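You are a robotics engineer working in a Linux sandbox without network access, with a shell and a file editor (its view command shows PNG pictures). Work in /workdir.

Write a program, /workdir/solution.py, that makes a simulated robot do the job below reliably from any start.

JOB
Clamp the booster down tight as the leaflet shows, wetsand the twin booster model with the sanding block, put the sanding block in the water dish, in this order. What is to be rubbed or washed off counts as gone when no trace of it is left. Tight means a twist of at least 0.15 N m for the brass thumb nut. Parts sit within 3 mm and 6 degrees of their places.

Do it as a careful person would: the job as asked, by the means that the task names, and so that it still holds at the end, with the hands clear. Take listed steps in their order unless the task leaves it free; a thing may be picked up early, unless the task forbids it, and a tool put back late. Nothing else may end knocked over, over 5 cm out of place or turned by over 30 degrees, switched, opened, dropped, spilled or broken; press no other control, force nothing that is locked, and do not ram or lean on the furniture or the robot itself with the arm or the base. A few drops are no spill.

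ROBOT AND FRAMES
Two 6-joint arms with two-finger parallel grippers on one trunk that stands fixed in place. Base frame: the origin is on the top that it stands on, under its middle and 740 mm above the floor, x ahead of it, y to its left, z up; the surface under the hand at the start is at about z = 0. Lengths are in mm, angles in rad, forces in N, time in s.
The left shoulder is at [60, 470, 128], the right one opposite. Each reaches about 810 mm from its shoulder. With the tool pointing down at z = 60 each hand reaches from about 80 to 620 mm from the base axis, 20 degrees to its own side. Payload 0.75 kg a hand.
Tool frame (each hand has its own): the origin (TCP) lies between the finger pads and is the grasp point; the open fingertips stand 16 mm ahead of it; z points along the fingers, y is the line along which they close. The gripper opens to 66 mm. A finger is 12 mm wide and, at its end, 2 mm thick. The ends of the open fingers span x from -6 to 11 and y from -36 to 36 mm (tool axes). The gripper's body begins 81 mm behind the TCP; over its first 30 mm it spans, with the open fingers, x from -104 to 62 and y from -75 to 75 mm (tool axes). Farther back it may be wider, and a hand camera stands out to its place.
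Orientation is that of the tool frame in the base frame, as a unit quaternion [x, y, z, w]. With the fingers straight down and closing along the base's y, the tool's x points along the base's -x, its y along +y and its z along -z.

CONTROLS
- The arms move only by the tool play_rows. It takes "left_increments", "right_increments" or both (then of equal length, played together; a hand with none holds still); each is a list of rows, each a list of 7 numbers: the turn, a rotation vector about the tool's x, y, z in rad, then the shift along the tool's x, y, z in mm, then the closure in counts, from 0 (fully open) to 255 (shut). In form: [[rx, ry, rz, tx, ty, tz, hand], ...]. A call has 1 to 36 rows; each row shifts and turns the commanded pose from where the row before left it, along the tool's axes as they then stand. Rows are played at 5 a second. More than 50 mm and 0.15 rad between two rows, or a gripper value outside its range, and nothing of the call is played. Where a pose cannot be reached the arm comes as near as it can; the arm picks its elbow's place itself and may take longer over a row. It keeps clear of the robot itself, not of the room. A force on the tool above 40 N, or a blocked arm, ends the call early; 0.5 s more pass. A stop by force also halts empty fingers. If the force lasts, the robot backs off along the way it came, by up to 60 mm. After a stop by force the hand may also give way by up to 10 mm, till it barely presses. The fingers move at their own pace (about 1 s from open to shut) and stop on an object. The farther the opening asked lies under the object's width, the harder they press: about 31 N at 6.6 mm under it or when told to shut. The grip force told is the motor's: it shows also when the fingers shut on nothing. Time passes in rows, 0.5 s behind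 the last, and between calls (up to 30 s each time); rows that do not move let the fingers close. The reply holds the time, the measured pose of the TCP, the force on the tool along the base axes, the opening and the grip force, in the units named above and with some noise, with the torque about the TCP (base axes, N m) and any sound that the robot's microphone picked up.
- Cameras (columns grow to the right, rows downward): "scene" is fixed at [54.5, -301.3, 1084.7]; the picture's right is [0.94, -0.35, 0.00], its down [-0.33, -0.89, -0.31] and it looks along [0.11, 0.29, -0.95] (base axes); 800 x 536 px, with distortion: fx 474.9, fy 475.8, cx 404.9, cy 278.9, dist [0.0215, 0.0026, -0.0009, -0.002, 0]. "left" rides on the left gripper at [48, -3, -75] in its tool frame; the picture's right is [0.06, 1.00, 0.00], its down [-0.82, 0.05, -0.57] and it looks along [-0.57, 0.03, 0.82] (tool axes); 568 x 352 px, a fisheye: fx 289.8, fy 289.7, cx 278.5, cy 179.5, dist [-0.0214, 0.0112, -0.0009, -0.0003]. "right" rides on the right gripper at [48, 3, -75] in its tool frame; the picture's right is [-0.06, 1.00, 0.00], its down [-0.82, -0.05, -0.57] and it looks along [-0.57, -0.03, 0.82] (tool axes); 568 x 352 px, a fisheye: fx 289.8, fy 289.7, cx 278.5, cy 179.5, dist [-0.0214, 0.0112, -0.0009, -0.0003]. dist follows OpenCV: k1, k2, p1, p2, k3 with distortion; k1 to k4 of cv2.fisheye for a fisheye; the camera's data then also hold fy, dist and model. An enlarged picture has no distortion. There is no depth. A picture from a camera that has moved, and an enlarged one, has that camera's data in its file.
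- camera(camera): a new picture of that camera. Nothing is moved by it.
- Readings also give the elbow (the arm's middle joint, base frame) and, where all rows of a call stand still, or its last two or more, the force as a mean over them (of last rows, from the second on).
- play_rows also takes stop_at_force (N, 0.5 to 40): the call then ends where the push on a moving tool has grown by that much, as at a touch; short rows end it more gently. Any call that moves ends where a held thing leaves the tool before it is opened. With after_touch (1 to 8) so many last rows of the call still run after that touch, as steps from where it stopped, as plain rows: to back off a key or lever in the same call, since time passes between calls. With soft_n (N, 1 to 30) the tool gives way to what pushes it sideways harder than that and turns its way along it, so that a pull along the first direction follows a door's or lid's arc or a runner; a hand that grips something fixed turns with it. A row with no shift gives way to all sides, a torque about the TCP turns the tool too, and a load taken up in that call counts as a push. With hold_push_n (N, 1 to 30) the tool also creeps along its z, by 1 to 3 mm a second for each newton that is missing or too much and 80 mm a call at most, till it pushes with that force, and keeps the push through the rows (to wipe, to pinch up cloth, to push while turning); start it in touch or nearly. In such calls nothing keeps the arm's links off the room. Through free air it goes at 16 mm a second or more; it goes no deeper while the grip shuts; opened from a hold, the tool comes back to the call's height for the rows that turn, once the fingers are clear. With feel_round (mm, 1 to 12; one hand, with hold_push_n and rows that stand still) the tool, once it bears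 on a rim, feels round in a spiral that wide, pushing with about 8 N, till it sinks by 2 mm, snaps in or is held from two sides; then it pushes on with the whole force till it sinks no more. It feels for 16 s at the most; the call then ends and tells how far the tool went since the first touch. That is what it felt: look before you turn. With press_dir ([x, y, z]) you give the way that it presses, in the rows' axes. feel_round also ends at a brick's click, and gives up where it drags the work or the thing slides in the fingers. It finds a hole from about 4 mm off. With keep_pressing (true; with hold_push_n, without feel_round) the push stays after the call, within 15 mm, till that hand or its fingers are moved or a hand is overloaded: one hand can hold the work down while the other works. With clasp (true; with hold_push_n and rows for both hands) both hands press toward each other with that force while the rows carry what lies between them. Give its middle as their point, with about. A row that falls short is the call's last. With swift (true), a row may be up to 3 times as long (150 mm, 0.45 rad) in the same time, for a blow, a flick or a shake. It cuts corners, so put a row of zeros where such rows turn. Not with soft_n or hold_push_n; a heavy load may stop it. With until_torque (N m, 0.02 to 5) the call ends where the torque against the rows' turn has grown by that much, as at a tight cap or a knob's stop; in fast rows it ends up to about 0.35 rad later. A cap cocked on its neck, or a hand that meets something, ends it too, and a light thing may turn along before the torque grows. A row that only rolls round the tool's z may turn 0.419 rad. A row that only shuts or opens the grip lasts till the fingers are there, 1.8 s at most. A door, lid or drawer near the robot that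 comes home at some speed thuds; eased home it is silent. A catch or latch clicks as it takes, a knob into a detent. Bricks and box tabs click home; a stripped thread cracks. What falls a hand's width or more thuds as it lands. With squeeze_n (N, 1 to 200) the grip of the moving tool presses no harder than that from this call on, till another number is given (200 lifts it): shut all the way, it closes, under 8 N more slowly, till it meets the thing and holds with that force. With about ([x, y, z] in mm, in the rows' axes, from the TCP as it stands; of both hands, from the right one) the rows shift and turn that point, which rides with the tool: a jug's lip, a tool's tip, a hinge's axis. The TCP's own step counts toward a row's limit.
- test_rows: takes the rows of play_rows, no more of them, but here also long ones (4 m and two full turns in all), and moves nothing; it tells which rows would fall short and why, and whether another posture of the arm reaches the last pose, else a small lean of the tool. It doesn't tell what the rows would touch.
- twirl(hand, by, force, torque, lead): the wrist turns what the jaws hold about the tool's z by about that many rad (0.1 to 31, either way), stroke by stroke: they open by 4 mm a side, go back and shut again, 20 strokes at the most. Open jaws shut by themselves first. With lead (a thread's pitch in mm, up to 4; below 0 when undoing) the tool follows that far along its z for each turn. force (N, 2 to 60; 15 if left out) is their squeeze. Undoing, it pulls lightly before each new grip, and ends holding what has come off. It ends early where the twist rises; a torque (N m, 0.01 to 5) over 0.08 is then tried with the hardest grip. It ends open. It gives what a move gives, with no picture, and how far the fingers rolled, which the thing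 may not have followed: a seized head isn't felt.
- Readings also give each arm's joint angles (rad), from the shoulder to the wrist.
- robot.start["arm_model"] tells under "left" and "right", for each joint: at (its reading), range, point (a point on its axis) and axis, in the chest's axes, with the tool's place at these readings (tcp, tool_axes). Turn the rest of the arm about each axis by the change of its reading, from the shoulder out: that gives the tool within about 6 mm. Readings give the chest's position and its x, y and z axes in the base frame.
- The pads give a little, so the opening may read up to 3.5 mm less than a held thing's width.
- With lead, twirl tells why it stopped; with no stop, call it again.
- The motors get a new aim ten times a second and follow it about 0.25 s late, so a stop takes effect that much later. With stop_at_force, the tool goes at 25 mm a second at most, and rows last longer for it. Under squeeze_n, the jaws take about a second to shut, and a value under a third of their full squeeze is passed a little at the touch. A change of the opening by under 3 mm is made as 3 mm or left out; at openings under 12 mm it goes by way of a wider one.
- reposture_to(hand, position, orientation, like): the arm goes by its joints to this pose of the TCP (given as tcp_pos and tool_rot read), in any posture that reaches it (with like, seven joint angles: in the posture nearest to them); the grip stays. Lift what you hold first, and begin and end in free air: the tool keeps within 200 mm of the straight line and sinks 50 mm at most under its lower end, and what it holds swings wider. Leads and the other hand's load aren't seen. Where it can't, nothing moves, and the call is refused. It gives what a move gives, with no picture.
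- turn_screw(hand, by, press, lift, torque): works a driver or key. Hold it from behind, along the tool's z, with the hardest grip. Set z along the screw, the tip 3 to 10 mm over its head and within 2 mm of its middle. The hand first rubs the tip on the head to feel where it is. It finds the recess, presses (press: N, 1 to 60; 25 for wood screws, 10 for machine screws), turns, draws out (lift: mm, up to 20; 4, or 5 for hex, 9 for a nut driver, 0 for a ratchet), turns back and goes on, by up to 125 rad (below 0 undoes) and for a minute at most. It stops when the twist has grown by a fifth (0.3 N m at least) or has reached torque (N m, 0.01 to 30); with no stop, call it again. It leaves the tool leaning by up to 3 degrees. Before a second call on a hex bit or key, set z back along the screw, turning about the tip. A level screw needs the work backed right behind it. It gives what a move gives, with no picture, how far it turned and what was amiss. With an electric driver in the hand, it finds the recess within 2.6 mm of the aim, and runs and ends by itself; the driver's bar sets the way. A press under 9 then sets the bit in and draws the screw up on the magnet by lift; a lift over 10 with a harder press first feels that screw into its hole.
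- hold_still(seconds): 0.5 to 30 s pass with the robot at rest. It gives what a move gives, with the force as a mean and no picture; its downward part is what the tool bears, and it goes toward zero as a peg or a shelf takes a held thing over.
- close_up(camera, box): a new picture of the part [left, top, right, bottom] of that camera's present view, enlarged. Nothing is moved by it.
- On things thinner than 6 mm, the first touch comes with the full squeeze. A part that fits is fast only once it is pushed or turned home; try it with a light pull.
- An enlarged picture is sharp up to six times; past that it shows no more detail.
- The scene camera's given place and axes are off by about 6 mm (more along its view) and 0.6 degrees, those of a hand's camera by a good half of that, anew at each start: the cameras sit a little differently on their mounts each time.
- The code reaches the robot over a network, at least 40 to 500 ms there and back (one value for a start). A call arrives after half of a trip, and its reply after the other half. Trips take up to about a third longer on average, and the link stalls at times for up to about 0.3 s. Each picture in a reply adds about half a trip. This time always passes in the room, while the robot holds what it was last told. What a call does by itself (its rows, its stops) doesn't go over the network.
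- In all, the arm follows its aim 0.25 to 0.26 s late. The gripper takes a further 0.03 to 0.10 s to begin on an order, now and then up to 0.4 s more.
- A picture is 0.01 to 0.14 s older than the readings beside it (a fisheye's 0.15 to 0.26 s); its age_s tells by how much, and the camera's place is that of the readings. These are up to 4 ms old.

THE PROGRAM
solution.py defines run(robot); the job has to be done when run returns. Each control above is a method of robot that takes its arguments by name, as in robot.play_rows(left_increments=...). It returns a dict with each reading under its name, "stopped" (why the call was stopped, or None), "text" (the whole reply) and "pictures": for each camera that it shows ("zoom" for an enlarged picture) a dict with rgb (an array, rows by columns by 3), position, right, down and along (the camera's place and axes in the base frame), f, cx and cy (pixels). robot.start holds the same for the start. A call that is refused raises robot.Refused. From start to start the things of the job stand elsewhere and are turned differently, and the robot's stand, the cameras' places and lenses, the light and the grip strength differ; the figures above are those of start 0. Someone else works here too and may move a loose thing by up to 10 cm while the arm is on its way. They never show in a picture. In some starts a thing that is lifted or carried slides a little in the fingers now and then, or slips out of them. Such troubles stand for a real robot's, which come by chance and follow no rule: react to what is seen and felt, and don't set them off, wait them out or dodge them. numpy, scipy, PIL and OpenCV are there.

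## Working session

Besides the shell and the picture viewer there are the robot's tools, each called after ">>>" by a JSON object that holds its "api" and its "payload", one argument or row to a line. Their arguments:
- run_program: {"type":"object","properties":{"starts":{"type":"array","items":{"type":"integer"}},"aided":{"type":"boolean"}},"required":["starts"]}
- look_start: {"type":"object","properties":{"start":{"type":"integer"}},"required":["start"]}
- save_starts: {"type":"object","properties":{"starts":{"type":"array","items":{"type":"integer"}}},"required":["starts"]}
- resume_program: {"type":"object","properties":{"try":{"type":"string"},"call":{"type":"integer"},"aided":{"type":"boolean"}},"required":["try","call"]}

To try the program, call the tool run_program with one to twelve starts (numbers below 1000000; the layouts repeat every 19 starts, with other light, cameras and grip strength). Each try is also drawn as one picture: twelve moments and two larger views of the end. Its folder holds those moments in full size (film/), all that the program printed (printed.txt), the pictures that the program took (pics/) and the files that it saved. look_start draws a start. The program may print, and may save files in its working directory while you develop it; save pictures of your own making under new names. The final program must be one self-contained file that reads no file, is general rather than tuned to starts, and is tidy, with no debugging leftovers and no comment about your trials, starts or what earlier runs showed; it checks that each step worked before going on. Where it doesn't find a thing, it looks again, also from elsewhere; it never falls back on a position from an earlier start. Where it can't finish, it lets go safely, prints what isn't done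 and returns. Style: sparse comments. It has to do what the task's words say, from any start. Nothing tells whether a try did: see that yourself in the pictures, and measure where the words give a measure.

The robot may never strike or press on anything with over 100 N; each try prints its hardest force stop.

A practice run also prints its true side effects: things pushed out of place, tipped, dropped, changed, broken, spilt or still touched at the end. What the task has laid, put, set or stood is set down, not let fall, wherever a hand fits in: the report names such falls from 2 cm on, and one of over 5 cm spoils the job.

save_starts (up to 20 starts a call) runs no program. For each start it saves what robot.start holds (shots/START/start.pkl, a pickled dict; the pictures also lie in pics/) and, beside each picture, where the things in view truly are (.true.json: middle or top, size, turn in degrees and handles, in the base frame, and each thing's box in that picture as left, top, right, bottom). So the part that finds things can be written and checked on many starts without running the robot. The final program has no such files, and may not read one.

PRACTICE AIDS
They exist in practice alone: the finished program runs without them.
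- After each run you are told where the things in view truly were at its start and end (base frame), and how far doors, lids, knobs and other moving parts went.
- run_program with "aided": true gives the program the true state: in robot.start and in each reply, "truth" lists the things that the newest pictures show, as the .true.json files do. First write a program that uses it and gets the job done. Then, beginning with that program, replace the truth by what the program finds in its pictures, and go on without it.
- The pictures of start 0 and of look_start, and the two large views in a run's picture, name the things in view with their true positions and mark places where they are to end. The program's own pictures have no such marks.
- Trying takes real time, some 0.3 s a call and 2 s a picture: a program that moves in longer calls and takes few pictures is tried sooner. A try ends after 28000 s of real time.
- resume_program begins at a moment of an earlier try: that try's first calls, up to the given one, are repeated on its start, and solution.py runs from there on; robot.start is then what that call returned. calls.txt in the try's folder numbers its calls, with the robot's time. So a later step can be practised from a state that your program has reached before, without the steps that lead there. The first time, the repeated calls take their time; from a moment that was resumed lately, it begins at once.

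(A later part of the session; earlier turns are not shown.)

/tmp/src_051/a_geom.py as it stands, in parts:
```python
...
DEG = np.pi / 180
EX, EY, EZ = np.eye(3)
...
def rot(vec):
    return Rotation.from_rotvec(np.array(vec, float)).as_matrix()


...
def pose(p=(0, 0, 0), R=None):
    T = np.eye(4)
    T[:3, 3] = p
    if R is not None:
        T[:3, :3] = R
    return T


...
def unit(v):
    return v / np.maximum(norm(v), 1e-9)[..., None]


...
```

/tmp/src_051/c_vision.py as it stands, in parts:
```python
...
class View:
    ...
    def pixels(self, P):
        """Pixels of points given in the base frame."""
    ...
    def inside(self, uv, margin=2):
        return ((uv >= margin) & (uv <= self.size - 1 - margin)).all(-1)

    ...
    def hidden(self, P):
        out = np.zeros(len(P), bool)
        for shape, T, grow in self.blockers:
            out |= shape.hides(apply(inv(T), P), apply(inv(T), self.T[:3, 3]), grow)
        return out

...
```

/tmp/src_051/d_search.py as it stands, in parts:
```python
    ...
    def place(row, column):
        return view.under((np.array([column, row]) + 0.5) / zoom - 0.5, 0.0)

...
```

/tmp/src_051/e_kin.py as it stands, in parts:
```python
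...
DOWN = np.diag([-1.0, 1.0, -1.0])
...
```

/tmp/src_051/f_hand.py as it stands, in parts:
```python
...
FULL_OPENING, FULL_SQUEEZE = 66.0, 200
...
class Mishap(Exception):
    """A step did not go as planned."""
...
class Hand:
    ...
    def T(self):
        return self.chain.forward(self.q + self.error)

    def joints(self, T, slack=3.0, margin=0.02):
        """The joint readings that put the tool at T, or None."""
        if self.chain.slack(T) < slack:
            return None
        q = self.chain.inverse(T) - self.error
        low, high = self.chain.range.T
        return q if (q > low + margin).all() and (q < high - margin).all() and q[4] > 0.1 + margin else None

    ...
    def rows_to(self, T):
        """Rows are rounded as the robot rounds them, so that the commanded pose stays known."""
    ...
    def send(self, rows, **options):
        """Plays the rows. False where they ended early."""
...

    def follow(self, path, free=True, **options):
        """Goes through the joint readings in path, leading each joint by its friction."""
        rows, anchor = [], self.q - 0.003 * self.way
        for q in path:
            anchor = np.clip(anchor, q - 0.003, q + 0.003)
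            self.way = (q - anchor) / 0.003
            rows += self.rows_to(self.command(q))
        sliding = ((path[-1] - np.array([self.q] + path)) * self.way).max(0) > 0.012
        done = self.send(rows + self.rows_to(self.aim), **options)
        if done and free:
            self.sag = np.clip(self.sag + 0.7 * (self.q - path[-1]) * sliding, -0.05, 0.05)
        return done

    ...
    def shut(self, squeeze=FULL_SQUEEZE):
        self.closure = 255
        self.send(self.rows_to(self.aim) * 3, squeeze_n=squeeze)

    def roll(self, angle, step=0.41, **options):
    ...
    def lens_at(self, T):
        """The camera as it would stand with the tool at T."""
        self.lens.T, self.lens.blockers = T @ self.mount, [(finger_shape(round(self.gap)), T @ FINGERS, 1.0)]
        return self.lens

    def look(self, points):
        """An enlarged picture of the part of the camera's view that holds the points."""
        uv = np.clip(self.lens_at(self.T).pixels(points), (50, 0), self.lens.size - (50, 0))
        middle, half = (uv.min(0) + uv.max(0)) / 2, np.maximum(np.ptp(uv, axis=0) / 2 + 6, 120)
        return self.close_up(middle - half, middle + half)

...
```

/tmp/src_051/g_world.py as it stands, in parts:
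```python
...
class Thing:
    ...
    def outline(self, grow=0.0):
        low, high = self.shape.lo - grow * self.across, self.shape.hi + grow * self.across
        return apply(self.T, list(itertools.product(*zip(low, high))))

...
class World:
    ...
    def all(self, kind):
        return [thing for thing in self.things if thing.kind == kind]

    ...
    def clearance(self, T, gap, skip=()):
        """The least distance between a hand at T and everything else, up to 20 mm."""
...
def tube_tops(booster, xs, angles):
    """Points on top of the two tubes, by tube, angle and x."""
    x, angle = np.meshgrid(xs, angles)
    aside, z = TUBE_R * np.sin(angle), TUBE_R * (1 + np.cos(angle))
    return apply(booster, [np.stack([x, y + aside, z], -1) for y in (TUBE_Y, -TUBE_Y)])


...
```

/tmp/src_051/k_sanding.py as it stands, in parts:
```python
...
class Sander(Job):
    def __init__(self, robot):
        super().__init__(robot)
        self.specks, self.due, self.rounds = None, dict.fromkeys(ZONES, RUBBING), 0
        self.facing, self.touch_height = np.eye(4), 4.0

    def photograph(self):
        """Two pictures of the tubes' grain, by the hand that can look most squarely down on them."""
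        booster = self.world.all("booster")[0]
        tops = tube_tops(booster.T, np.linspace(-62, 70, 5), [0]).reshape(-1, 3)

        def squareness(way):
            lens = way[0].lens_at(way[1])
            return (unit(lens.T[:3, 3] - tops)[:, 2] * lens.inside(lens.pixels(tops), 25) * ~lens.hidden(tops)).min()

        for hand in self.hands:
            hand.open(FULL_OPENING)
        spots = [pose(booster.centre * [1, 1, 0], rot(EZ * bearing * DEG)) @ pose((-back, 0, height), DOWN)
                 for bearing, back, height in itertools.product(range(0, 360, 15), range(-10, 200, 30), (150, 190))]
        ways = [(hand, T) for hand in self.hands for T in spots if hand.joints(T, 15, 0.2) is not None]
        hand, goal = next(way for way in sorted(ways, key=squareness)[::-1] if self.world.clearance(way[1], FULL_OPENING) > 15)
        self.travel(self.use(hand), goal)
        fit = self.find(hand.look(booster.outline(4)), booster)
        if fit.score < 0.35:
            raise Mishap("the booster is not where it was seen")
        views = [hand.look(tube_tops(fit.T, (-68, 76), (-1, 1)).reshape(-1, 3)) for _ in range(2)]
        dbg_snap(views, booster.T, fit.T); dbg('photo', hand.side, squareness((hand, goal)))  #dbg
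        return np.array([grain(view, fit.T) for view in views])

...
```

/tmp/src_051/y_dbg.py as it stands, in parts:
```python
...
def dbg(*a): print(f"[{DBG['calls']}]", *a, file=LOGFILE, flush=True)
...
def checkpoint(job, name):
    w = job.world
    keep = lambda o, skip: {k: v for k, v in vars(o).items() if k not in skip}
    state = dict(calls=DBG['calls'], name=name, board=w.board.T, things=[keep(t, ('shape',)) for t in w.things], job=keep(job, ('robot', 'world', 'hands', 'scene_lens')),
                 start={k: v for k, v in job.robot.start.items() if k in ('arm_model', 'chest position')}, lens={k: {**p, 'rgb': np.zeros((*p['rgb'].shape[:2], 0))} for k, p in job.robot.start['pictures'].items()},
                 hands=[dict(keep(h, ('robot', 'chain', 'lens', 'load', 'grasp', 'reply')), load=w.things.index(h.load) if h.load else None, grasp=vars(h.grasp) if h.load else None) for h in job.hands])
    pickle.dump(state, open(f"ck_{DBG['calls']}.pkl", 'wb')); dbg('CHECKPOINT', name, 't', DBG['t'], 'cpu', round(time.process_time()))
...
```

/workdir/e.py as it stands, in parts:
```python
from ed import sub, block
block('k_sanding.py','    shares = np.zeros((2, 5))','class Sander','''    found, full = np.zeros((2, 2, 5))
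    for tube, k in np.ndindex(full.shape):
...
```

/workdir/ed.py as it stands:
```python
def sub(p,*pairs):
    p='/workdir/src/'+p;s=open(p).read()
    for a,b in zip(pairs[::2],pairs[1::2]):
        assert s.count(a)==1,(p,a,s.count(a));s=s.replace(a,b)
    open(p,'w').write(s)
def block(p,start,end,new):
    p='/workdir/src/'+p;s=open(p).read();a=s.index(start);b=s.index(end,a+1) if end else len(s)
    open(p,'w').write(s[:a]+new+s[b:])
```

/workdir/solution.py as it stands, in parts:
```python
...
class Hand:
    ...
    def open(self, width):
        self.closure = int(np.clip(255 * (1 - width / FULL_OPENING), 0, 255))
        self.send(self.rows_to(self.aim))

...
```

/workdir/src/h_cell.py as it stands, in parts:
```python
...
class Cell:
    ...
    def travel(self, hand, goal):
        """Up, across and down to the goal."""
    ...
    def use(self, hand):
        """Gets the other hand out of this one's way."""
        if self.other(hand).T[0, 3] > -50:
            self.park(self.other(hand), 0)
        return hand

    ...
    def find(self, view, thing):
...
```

View /workdir/v/m1.png

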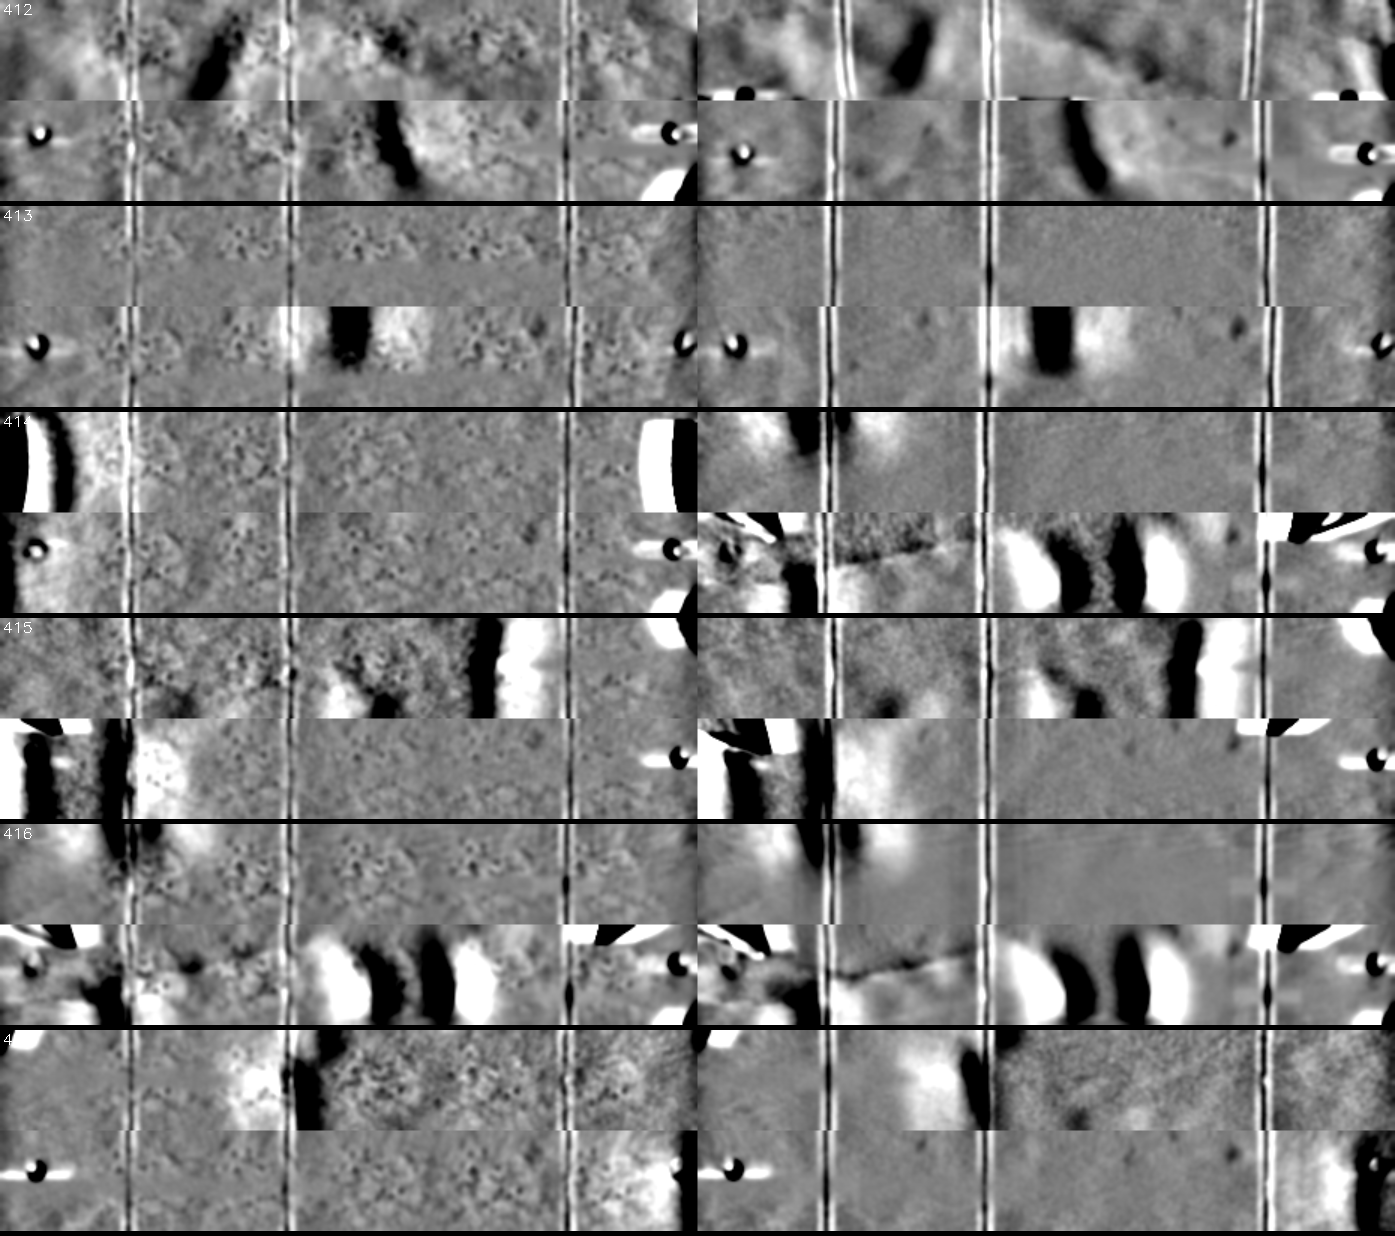

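View /workdir/v/m2.png

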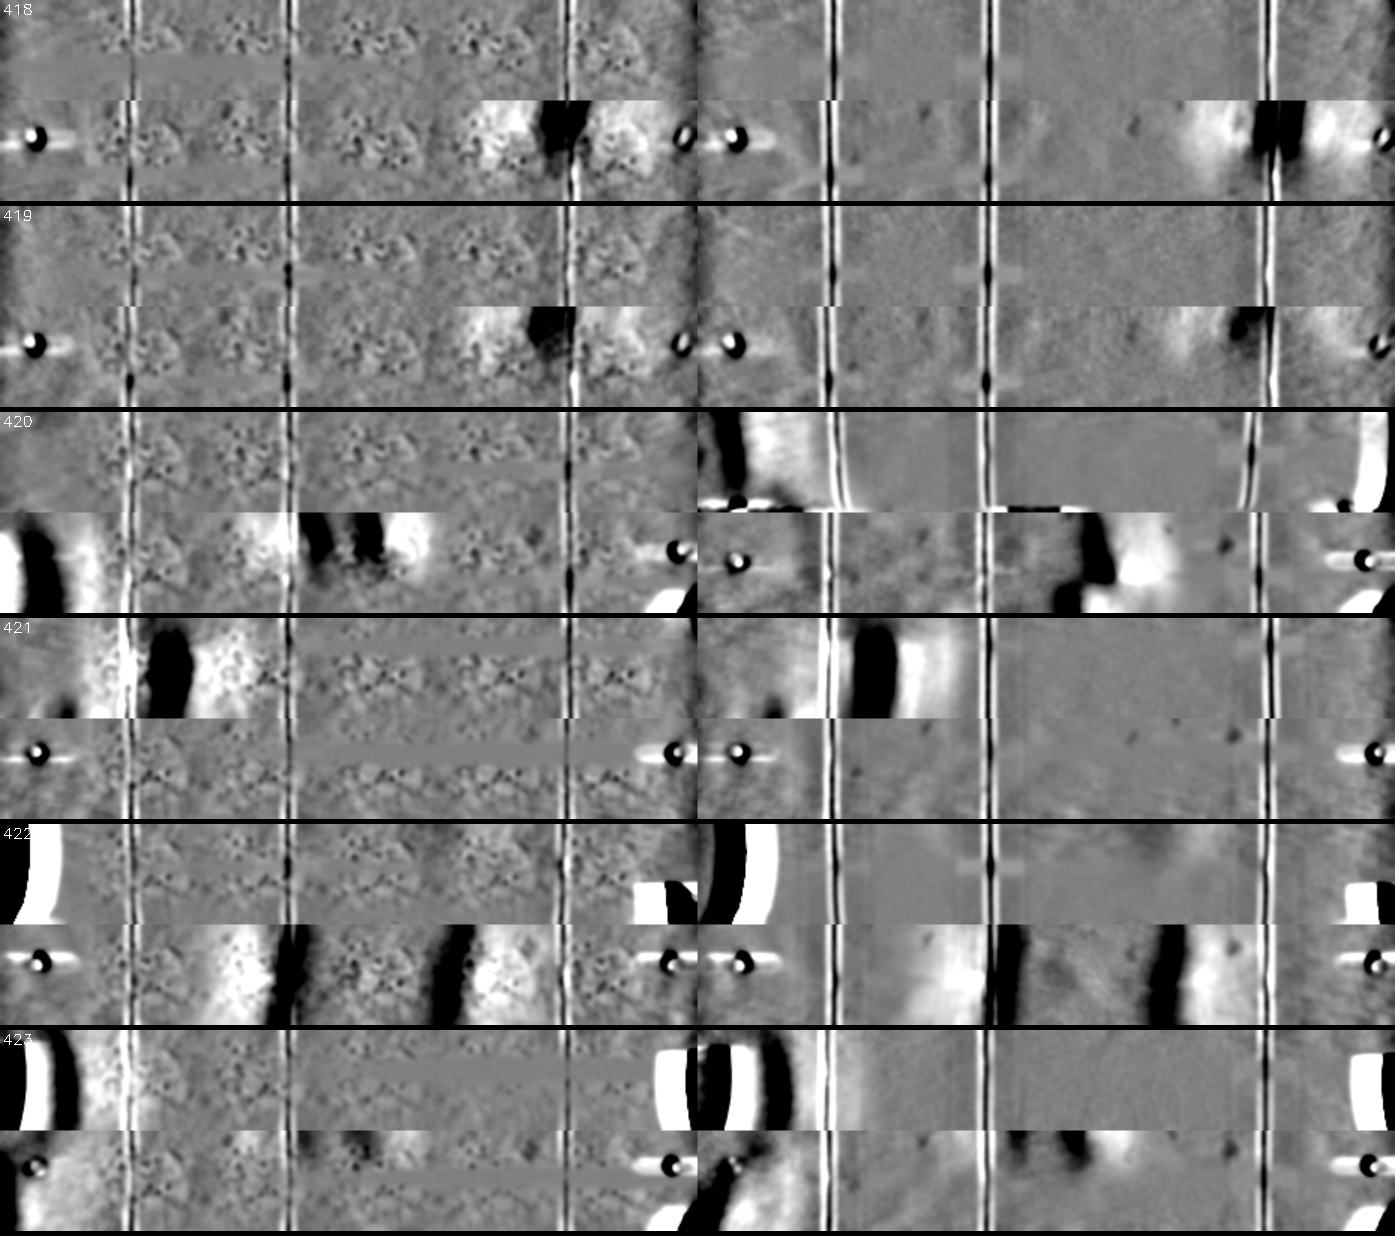

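```bash
cd /workdir && python -c "
import cv2,numpy as np
out=[]
for s,a,b in ((420,721,1003),(412,722,1010)):
    row=[]
    for n in (a,b):
        im=np.mean([cv2.imread(f'runs/051_start{s}/pics/{n+k:03d}_zoom.png').astype(np.float32) for k in (0,1)],0)
        g=np.log(im.mean(2)+10); h=cv2.GaussianBlur(g,(0,0),1.0)-cv2.GaussianBlur(g,(0,0),5)
        row.append(cv2.resize(np.clip(128+h*2000,0,255).astype(np.uint8),(700,700)))
    out.append(np.hstack(row))
cv2.imwrite('v/m.png',np.vstack(out))"
```

```text
(no output)
```

View /workdir/v/m.png

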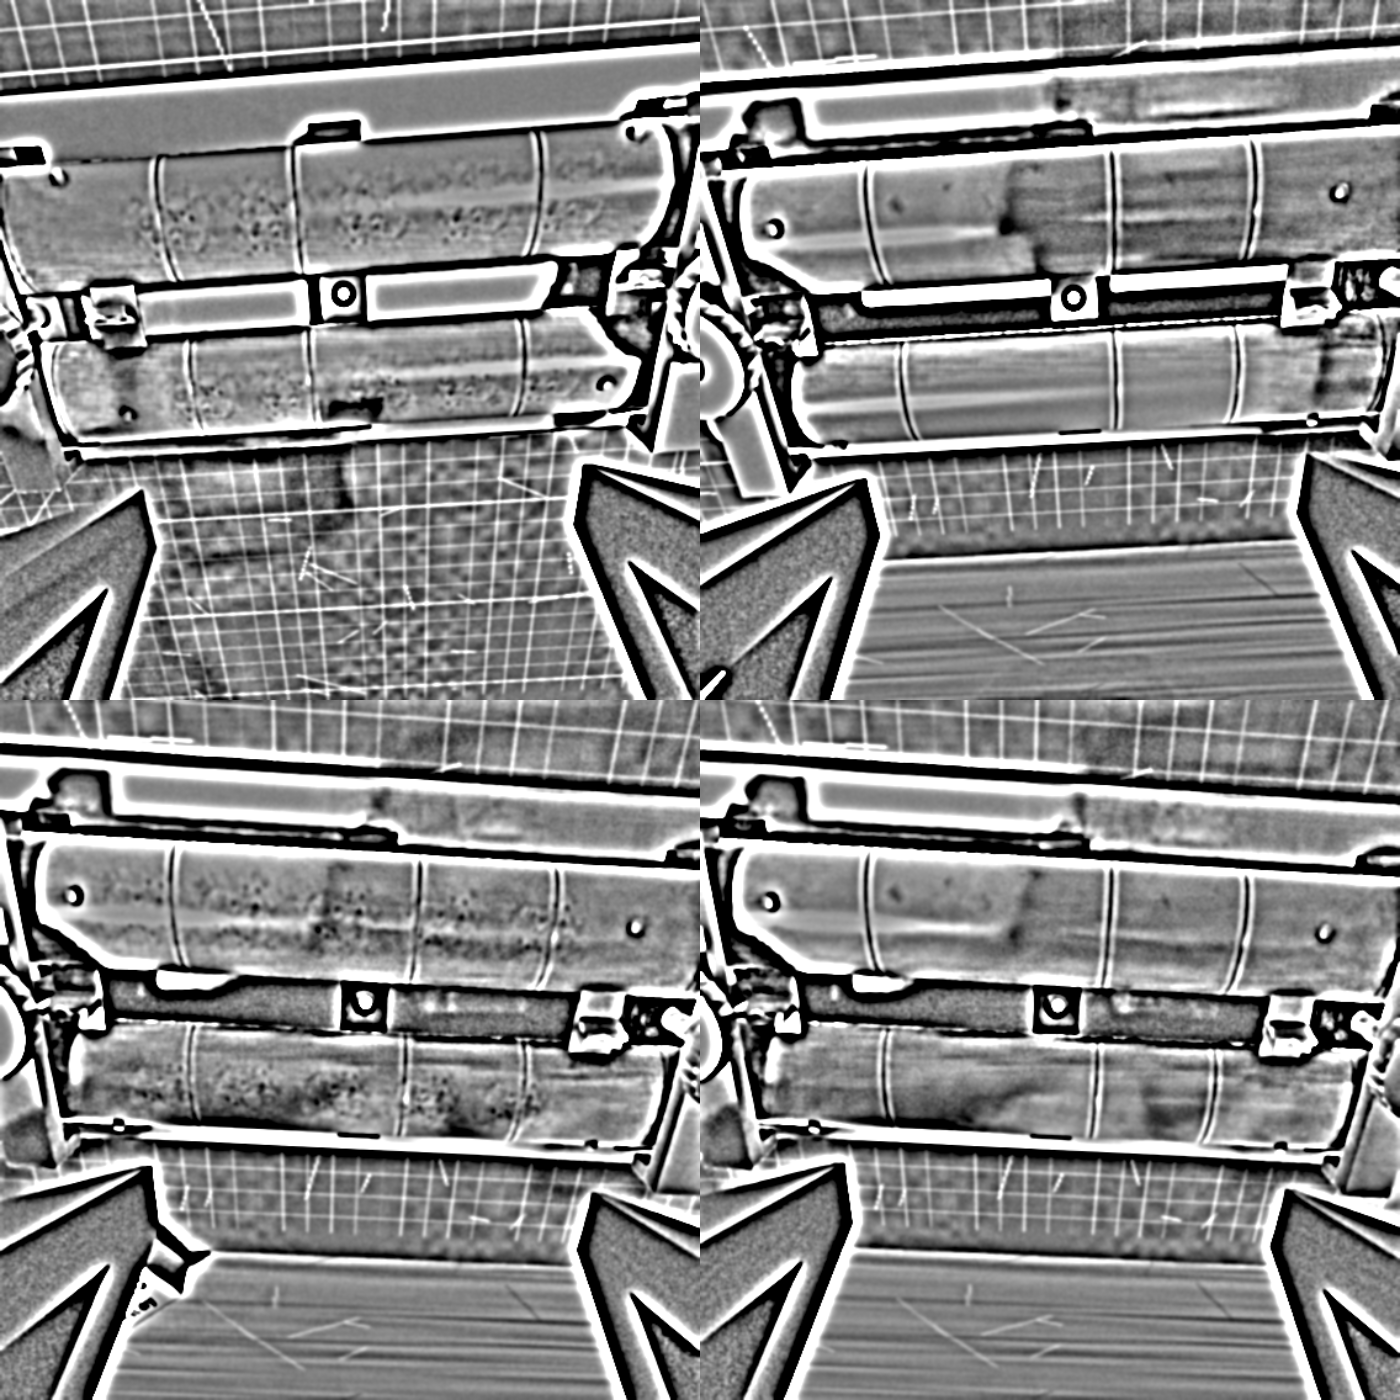

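```bash
cd /workdir && cp solution.py /tmp/final_051.py && python - <<'EOF'
import re
L=[l.split() for l in open('runs/051_start421/calls.txt')]
s=''
for n,t,_,name in L:
    if 200<int(n)<420: s+=f"{n}:{name[0]}({t}) " if name!='play_rows' else f"{n} "
print(s)
EOF
ls runs/051_start421/film; ls runs/051_start421/pics | grep png | sort -n | tr '\n' ' ' | cut -c1-1500
```

```text
201 202 203 204 205:c(372.6) 206 207 208 209:c(379.0) 210 211:c(381.5) 212 213 214 215 216 217 218 219:r(403.6) 220 221 222:c(407.6) 223 224 225 226 227:c(416.6) 228 229 230 231 232:c(424.7) 233 234:c(426.5) 235 236 237 238 239 240 241 242 243 244 245 246:c(447.1) 247 248 249 250 251 252 253 254 255 256 257 258:r(464.7) 259 260 261 262:c(474.9) 263:c(475.3) 264:c(475.6) 265:c(475.9) 266:c(476.2) 267:c(476.5) 268:c(476.8) 269:c(477.2) 270:c(477.5) 271 272 273 274 275 276:c(491.0) 277 278 279 280 281:c(499.7) 282 283:c(501.5) 284 285 286 287 288 289 290 291 292 293 294 295:c(522.2) 296 297 298 299 300 301 302 303:r(532.0) 304 305 306 307:c(542.0) 308:c(542.3) 309:c(542.6) 310:c(542.9) 311:c(543.2) 312:c(543.5) 313:c(543.8) 314:c(544.1) 315:c(544.5) 316 317 318 319 320 321:c(559.5) 322 323 324 325 326 327:c(574.7) 328 329:c(576.6) 330 331 332 333 334 335 336 337 338:c(591.2) 339 340 341 342 343:c(604.1) 344 345 346 347 348 349 350 351 352:r(624.5) 353 354 355:c(628.2) 356 357 358 359 360 361 362 363 364:c(648.4) 365 366:c(650.1) 367 368 369 370 371 372 373 374:c(662.2) 375 376 377 378:c(668.8) 379 380:c(671.3) 381 382 383 384 385 386:r(685.8) 387 388 389:c(689.4) 390 391 392 393 394:c(702.0) 395 396:c(704.0) 397 398 399 400 401 402 403 404 405:c(718.1) 406 407 408 409:c(724.6) 410 411 412 413:r(731.7) 414 415 416 417 418 419 
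00_0s.png
01_57s.png
02_109s.png
03_191s.png
04_302s.png
05_470s.png
06_758s.png
07_937s.png
08_1153s.png
09_1426s.png
10_1756s.png
11_2103s.png
000_left.png 000_right.png 000_scene.png 014_zoom.png 015_zoom.png 016_zoom.png 017_zoom.png 018_zoom.png 019_zoom.png 020_zoom.png 021_zoom.png 022_zoom.png 029_zoom.png 034_zoom.png 039_zoom.png 044_zoom.png 049_zoom.png 059_zoom.png 065_zoom.png 070_zoom.png 075_zoom.png 080_zoom.png 091_zoom.png 092_zoom.png 093_zoom.png 094_zoom.png 095_zoom.png 096_zoom.png 097_zoom.png 098_zoom.png 100_zoom.png 108_zoom.png 110_zoom.png 120_zoom.png 125_zoom.png 127_zoom.png 140_zoom.png 146_zoom.png 148_zoom.png 160_zoom.png 165_zoom.png 167_zoom.png 180_zoom.png 185_zoom.png 196_zoom.png 198_zoom.png 209_zoom.png 213_zoom.png 229_zoom.png 231_zoom.png 240_zoom.png 245_zoom.png 247_zoom.png 259_zoom.png 264_zoom.png 270_zoom.png 272_zoom.png 285_zoom.png 302_zoom.png 303_zoom.png 304_zoom.png 305_zoom.png 306_zoom.png 307_zoom.png 308_zoom.png 309_zoom.png 310_zoom.png 316_zoom.png 322_zoom.png 324_zoom.png 336_zoom.png 349_zoom.png 350_zoom.png 351_zoom.png 352_zoom.png 353_zoom.png 354_zoom.png 355_zoom.png 356_zoom.png 357_zoom.png 364_zoom.png 370_zoom.png 372_zoom.png 382_zoom.png 387_zoom.png 400_zoom.png 410_zoom.png 412_zoom.png 420_zoom.png 424_zoom.png 426_zoom.png 436_zoom.png 441_zoom.png 443_zoom.png 452_zoom.png 457_zoom.png 471_zoom.png 473_zoom.png 486_zoom.png 490_zoom.png 492_zoom.png 504_zoom.png 509_zoom.png 511_zoom.png 522_zoom.png 526_zoom.png 529_zoom.png 542_zoom.png 550_zoom.png 559_zoom.png 566_zoom.png 575_zoom.png 586_zoom.png 596_zoom.png 608_zoom.png 620
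```

View /workdir/runs/051_start421/film.png

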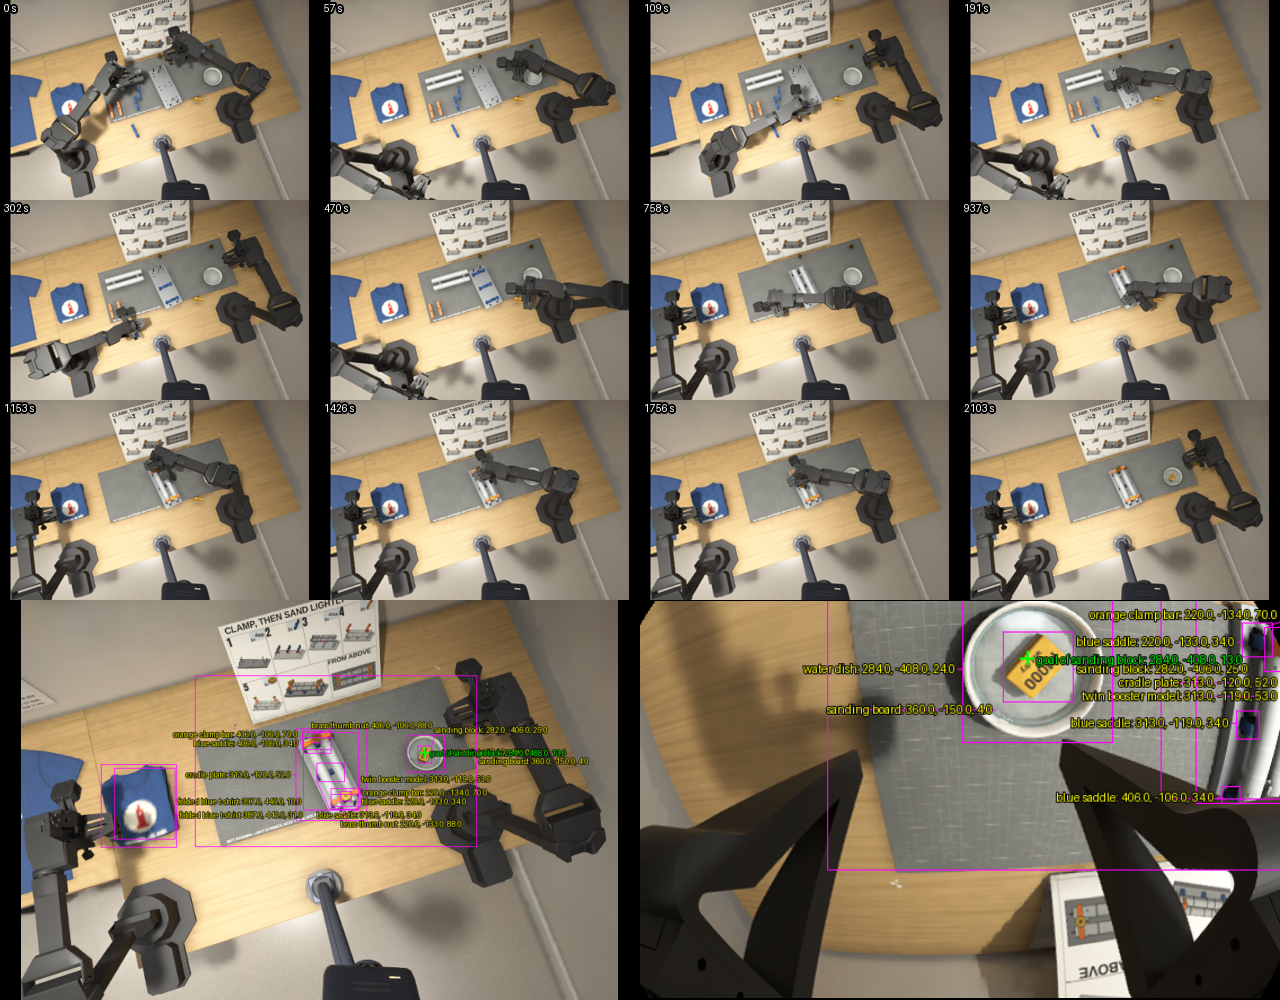

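```bash
cd /workdir && sed -n '240,252p;290,300p' runs/051_start421/calls.txt && cat > solution.py <<'EOF'
def run(robot):
    print(robot.start.get("stopped"))
    print(robot.start.get("text"))
EOF
```

```text
240 438.7 s play_rows
241 440.5 s play_rows
242 441.8 s play_rows
243 443.8 s play_rows
244 445.3 s play_rows
245 446.8 s play_rows
246 447.1 s close_up
247 449.3 s play_rows
248 450.2 s play_rows
249 451.3 s play_rows
250 452.2 s play_rows
251 453.3 s play_rows
252 454.4 s play_rows
290 516.0 s play_rows
291 517.1 s play_rows
292 518.8 s play_rows
293 520.4 s play_rows
294 521.9 s play_rows
295 522.2 s close_up
296 524.8 s play_rows
297 525.7 s play_rows
298 526.8 s play_rows
299 527.7 s play_rows
300 528.8 s play_rows
```

>>> {"api": "resume_program", "payload": {
  "try": "051_start421",
  "call": 248
}}

```text
start 421: the program ran to its end; ended at 450 s after 0 calls; force stops 0; side effects: none; picture: runs/052_start421/film.png
truly, at the start (base frame, mm): cradle plate middle [313.0, -120.0, 52.0], turned -172.0 degrees; twin booster model middle [425.0, 100.0, 24.0], turned -90.0 degrees; blue saddle middle [321.0, 40.0, 19.0], turned -99.0 degrees; blue saddle middle [265.0, 74.0, 19.0], turned -89.0 degrees; blue saddle middle [113.0, 125.0, 11.0], turned 101.0 degrees; orange clamp bar middle [265.0, 174.0, 19.0], turned -90.0 degrees; orange clamp bar middle [265.0, 224.0, 19.0], turned -91.0 degrees; brass thumb nut middle [508.0, -148.0, 16.0], turned 119.0 degrees; brass thumb nut middle [474.0, -474.0, 16.0], turned -113.0 degrees; sanding block middle [182.0, -282.0, 17.0], turned 65.0 degrees; wet dish top [284.0, -408.0, 13.0], turned -135.0 degrees; sanding board middle [360.0, -150.0, 4.0], turned -90.0 degrees;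 water dish middle [284.0, -408.0, 24.0], turned -135.0 degrees; cradle leaflet middle [635.0, -150.0, 133.0], turned -90.0 degrees; folded blue t-shirt middle [387.0, 440.0, 31.0], turned -89.0 degrees; folded blue t-shirt middle [397.0, 445.0, 10.0], turned -91.0 degrees
truly, at the end (base frame, mm): cradle plate middle [313.0, -120.0, 52.0], turned -172.0 degrees; twin booster model middle [414.0, 64.0, 24.0], turned -91.0 degrees; blue saddle middle [313.0, -120.0, 35.0], turned 8.0 degrees; blue saddle middle [220.0, -133.0, 35.0], turned -172.0 degrees; blue saddle middle [406.0, -106.0, 35.0], turned 8.0 degrees; orange clamp bar middle [265.0, 174.0, 19.0], turned -90.0 degrees; orange clamp bar middle [265.0, 224.0, 19.0], turned -91.0 degrees; brass thumb nut middle [508.0, -148.0, 16.0], turned 119.0 degrees; brass thumb nut middle [474.0, -474.0, 16.0], turned -113.0 degrees; sanding block middle [182.0, -282.0, 17.0], turned 65.0 degrees; folded blue t-shirt middle [387.0, 440.0, 31.0], turned -89.0 degrees; folded blue t-shirt middle [397.0, 445.0, 10.0], turned -91.0 degrees; sanding board middle [360.0, -150.0, 4.0], turned -90.0 degrees; cradle leaflet middle [635.0, -150.0, 133.0], turned -90.0 degrees
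None
t: 450.2
left_tcp_pos: [272.1, 471.3, 194.3]
left_tool_rot: [0.008, 1.0, 0.001, -0.02]
left_force: [-0.1, -0.1, 0.8]
left_mean force: [0.14, -0.01, -0.33]
left_wrist_torque: [0.01, 0.01, 0.04]
left_finger_gap: 29.6
left_grip_force: 0.1
left_joint angles: [-0.005, -0.456, 0.0, 2.126, -0.002, 1.511, -0.021]
left_elbow: [-19.2, 470.0, 423.9]
right_tcp_pos: [395.9, 57.8, 146.9]
right_tool_rot: [0.694, 0.696, 0.136, -0.126]
right_force: [3.9, 4.6, 2.3]
right_mean force: [3.97, 5.28, 2.03]
right_wrist_torque: [-0.11, 0.08, 0.01]
right_finger_gap: 0.0
right_grip_force: 11.8
right_joint angles: [0.939, 0.89, 0.0, 0.471, 0.206, 1.47, 2.519]
right_elbow: [220.1, -251.9, 270.9]
left joints allow a turn about the tool's z of: [2.967, -2.967]
chest position: [-0.0, -0.0, 128.0]
chest axes: [[1.0, 0.0, 0.0], [0.0, 1.0, 0.0], [0.0, 0.0, 1.0]]
```

```bash
cd /workdir && cp /tmp/final_051.py solution.py
```

```text
(no output)
```

```bash
cd /workdir && grep -n "stopped on its way" src/*.py && cat > /tmp/e4.py <<'EOF'
import sys,re; sys.path.insert(0,'/workdir')
from ed import sub, block
sub('f_hand.py','''        self.closure = 255
        self.send(self.rows_to(self.aim) * 3, squeeze_n=squeeze)
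''','''        """Grips differ in strength, so a limited squeeze is corrected by its reading."""
        self.closure = 255
        self.send(self.rows_to(self.aim) * 3, squeeze_n=squeeze)
        if squeeze < FULL_SQUEEZE:
            shortfall = np.clip(squeeze / max(self.reply[f"{self.side}_grip_force"], 1), 1, 2)
            self.send(self.rows_to(self.aim) * 3, squeeze_n=float(squeeze * shortfall))
''',
'''    def follow(self, path''','''    def halt(self):
        return Mishap(f"the {self.side} arm was stopped: {self.reply['stopped'] or 'it fell short'}")

    def follow(self, path''')
for f,h in (('f_hand.py','self'),('h_cell.py','hand')):
    p='/workdir/src/'+f; s=open(p).read()
    s=s.replace('raise Mishap(f"the {%s.side} arm was stopped on its way")'%h,'raise %s.halt()'%h); open(p,'w').write(s)
block('k_sanding.py','    def photograph(self):','        fit = self.find(hand.look(booster.outline(4))','''    def square_view(self, booster):
        """The hand that can look most squarely down on the tubes, and its pose for that."""
        tops = tube_tops(booster.T, np.linspace(-62, 70, 5), [0]).reshape(-1, 3)

        def squareness(way):
            lens = way[0].lens_at(way[1])
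            return (unit(lens.T[:3, 3] - tops)[:, 2] * lens.inside(lens.pixels(tops), 25) * ~lens.hidden(tops)).min()

        spots = [pose(booster.centre * [1, 1, 0], rot(EZ * bearing * DEG)) @ pose((-back, 0, height), DOWN)
                 for bearing, back, height in itertools.product(range(0, 360, 15), range(-10, 200, 30), (150, 190))]
        ways = [(hand, T) for hand in self.hands for T in spots if hand.joints(T, 15, 0.2) is not None]
        return next(way for way in sorted(ways, key=squareness)[::-1] if self.world.clearance(way[1], FULL_OPENING) > 15)

    def photograph(self):
        """Two pictures of the tubes' grain, each time from the same place."""
        booster = self.world.all("booster")[0]
        for hand in self.hands:
            hand.open(FULL_OPENING)
        hand, goal = self.vantage = self.vantage or self.square_view(booster)
        self.travel(self.use(hand), goal)
''')
sub('k_sanding.py',"dbg('photo', hand.side, squareness((hand, goal)))","dbg('photo', hand.side)",
'self.facing, self.touch_height = np.eye(4), 4.0','self.vantage, self.facing, self.touch_height = None, np.eye(4), 4.0')
sub('y_dbg.py',"'hands', 'scene_lens')","'hands', 'scene_lens', 'vantage')")
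EOF
python /tmp/e4.py && python build.py final && python lint.py && python build.py && grep -n "halt()" src/*.py
```

```text
src/f_hand.py:145:            raise Mishap(f"the {self.side} arm was stopped on its way")
src/f_hand.py:160:            raise Mishap(f"the {self.side} arm was stopped on its way")
src/f_hand.py:169:                raise Mishap(f"the {self.side} arm was stopped on its way")
src/h_cell.py:54:            raise Mishap(f"the {hand.side} arm was stopped on its way")
2174 lines
unused def run
undefined set()
long []
blank [] []
dbg []
2274 lines
src/f_hand.py:148:            raise self.halt()
src/f_hand.py:163:            raise self.halt()
src/f_hand.py:172:                raise self.halt()
src/h_cell.py:54:            raise hand.halt()
```

```bash
cd /workdir && grep -c "dbg(" solution.py && grep -n "RESUME = " solution.py | cut -c1-60 && grep -n "shortfall" solution.py && cp -r src /tmp/src_053
```

```text
32
2233:RESUME = None
859:            shortfall = np.clip(squeeze / max(self.reply[f"{self.side}_grip_force"], 1), 1, 2)
860:            self.send(self.rows_to(self.aim) * 3, squeeze_n=float(squeeze * shortfall))
```

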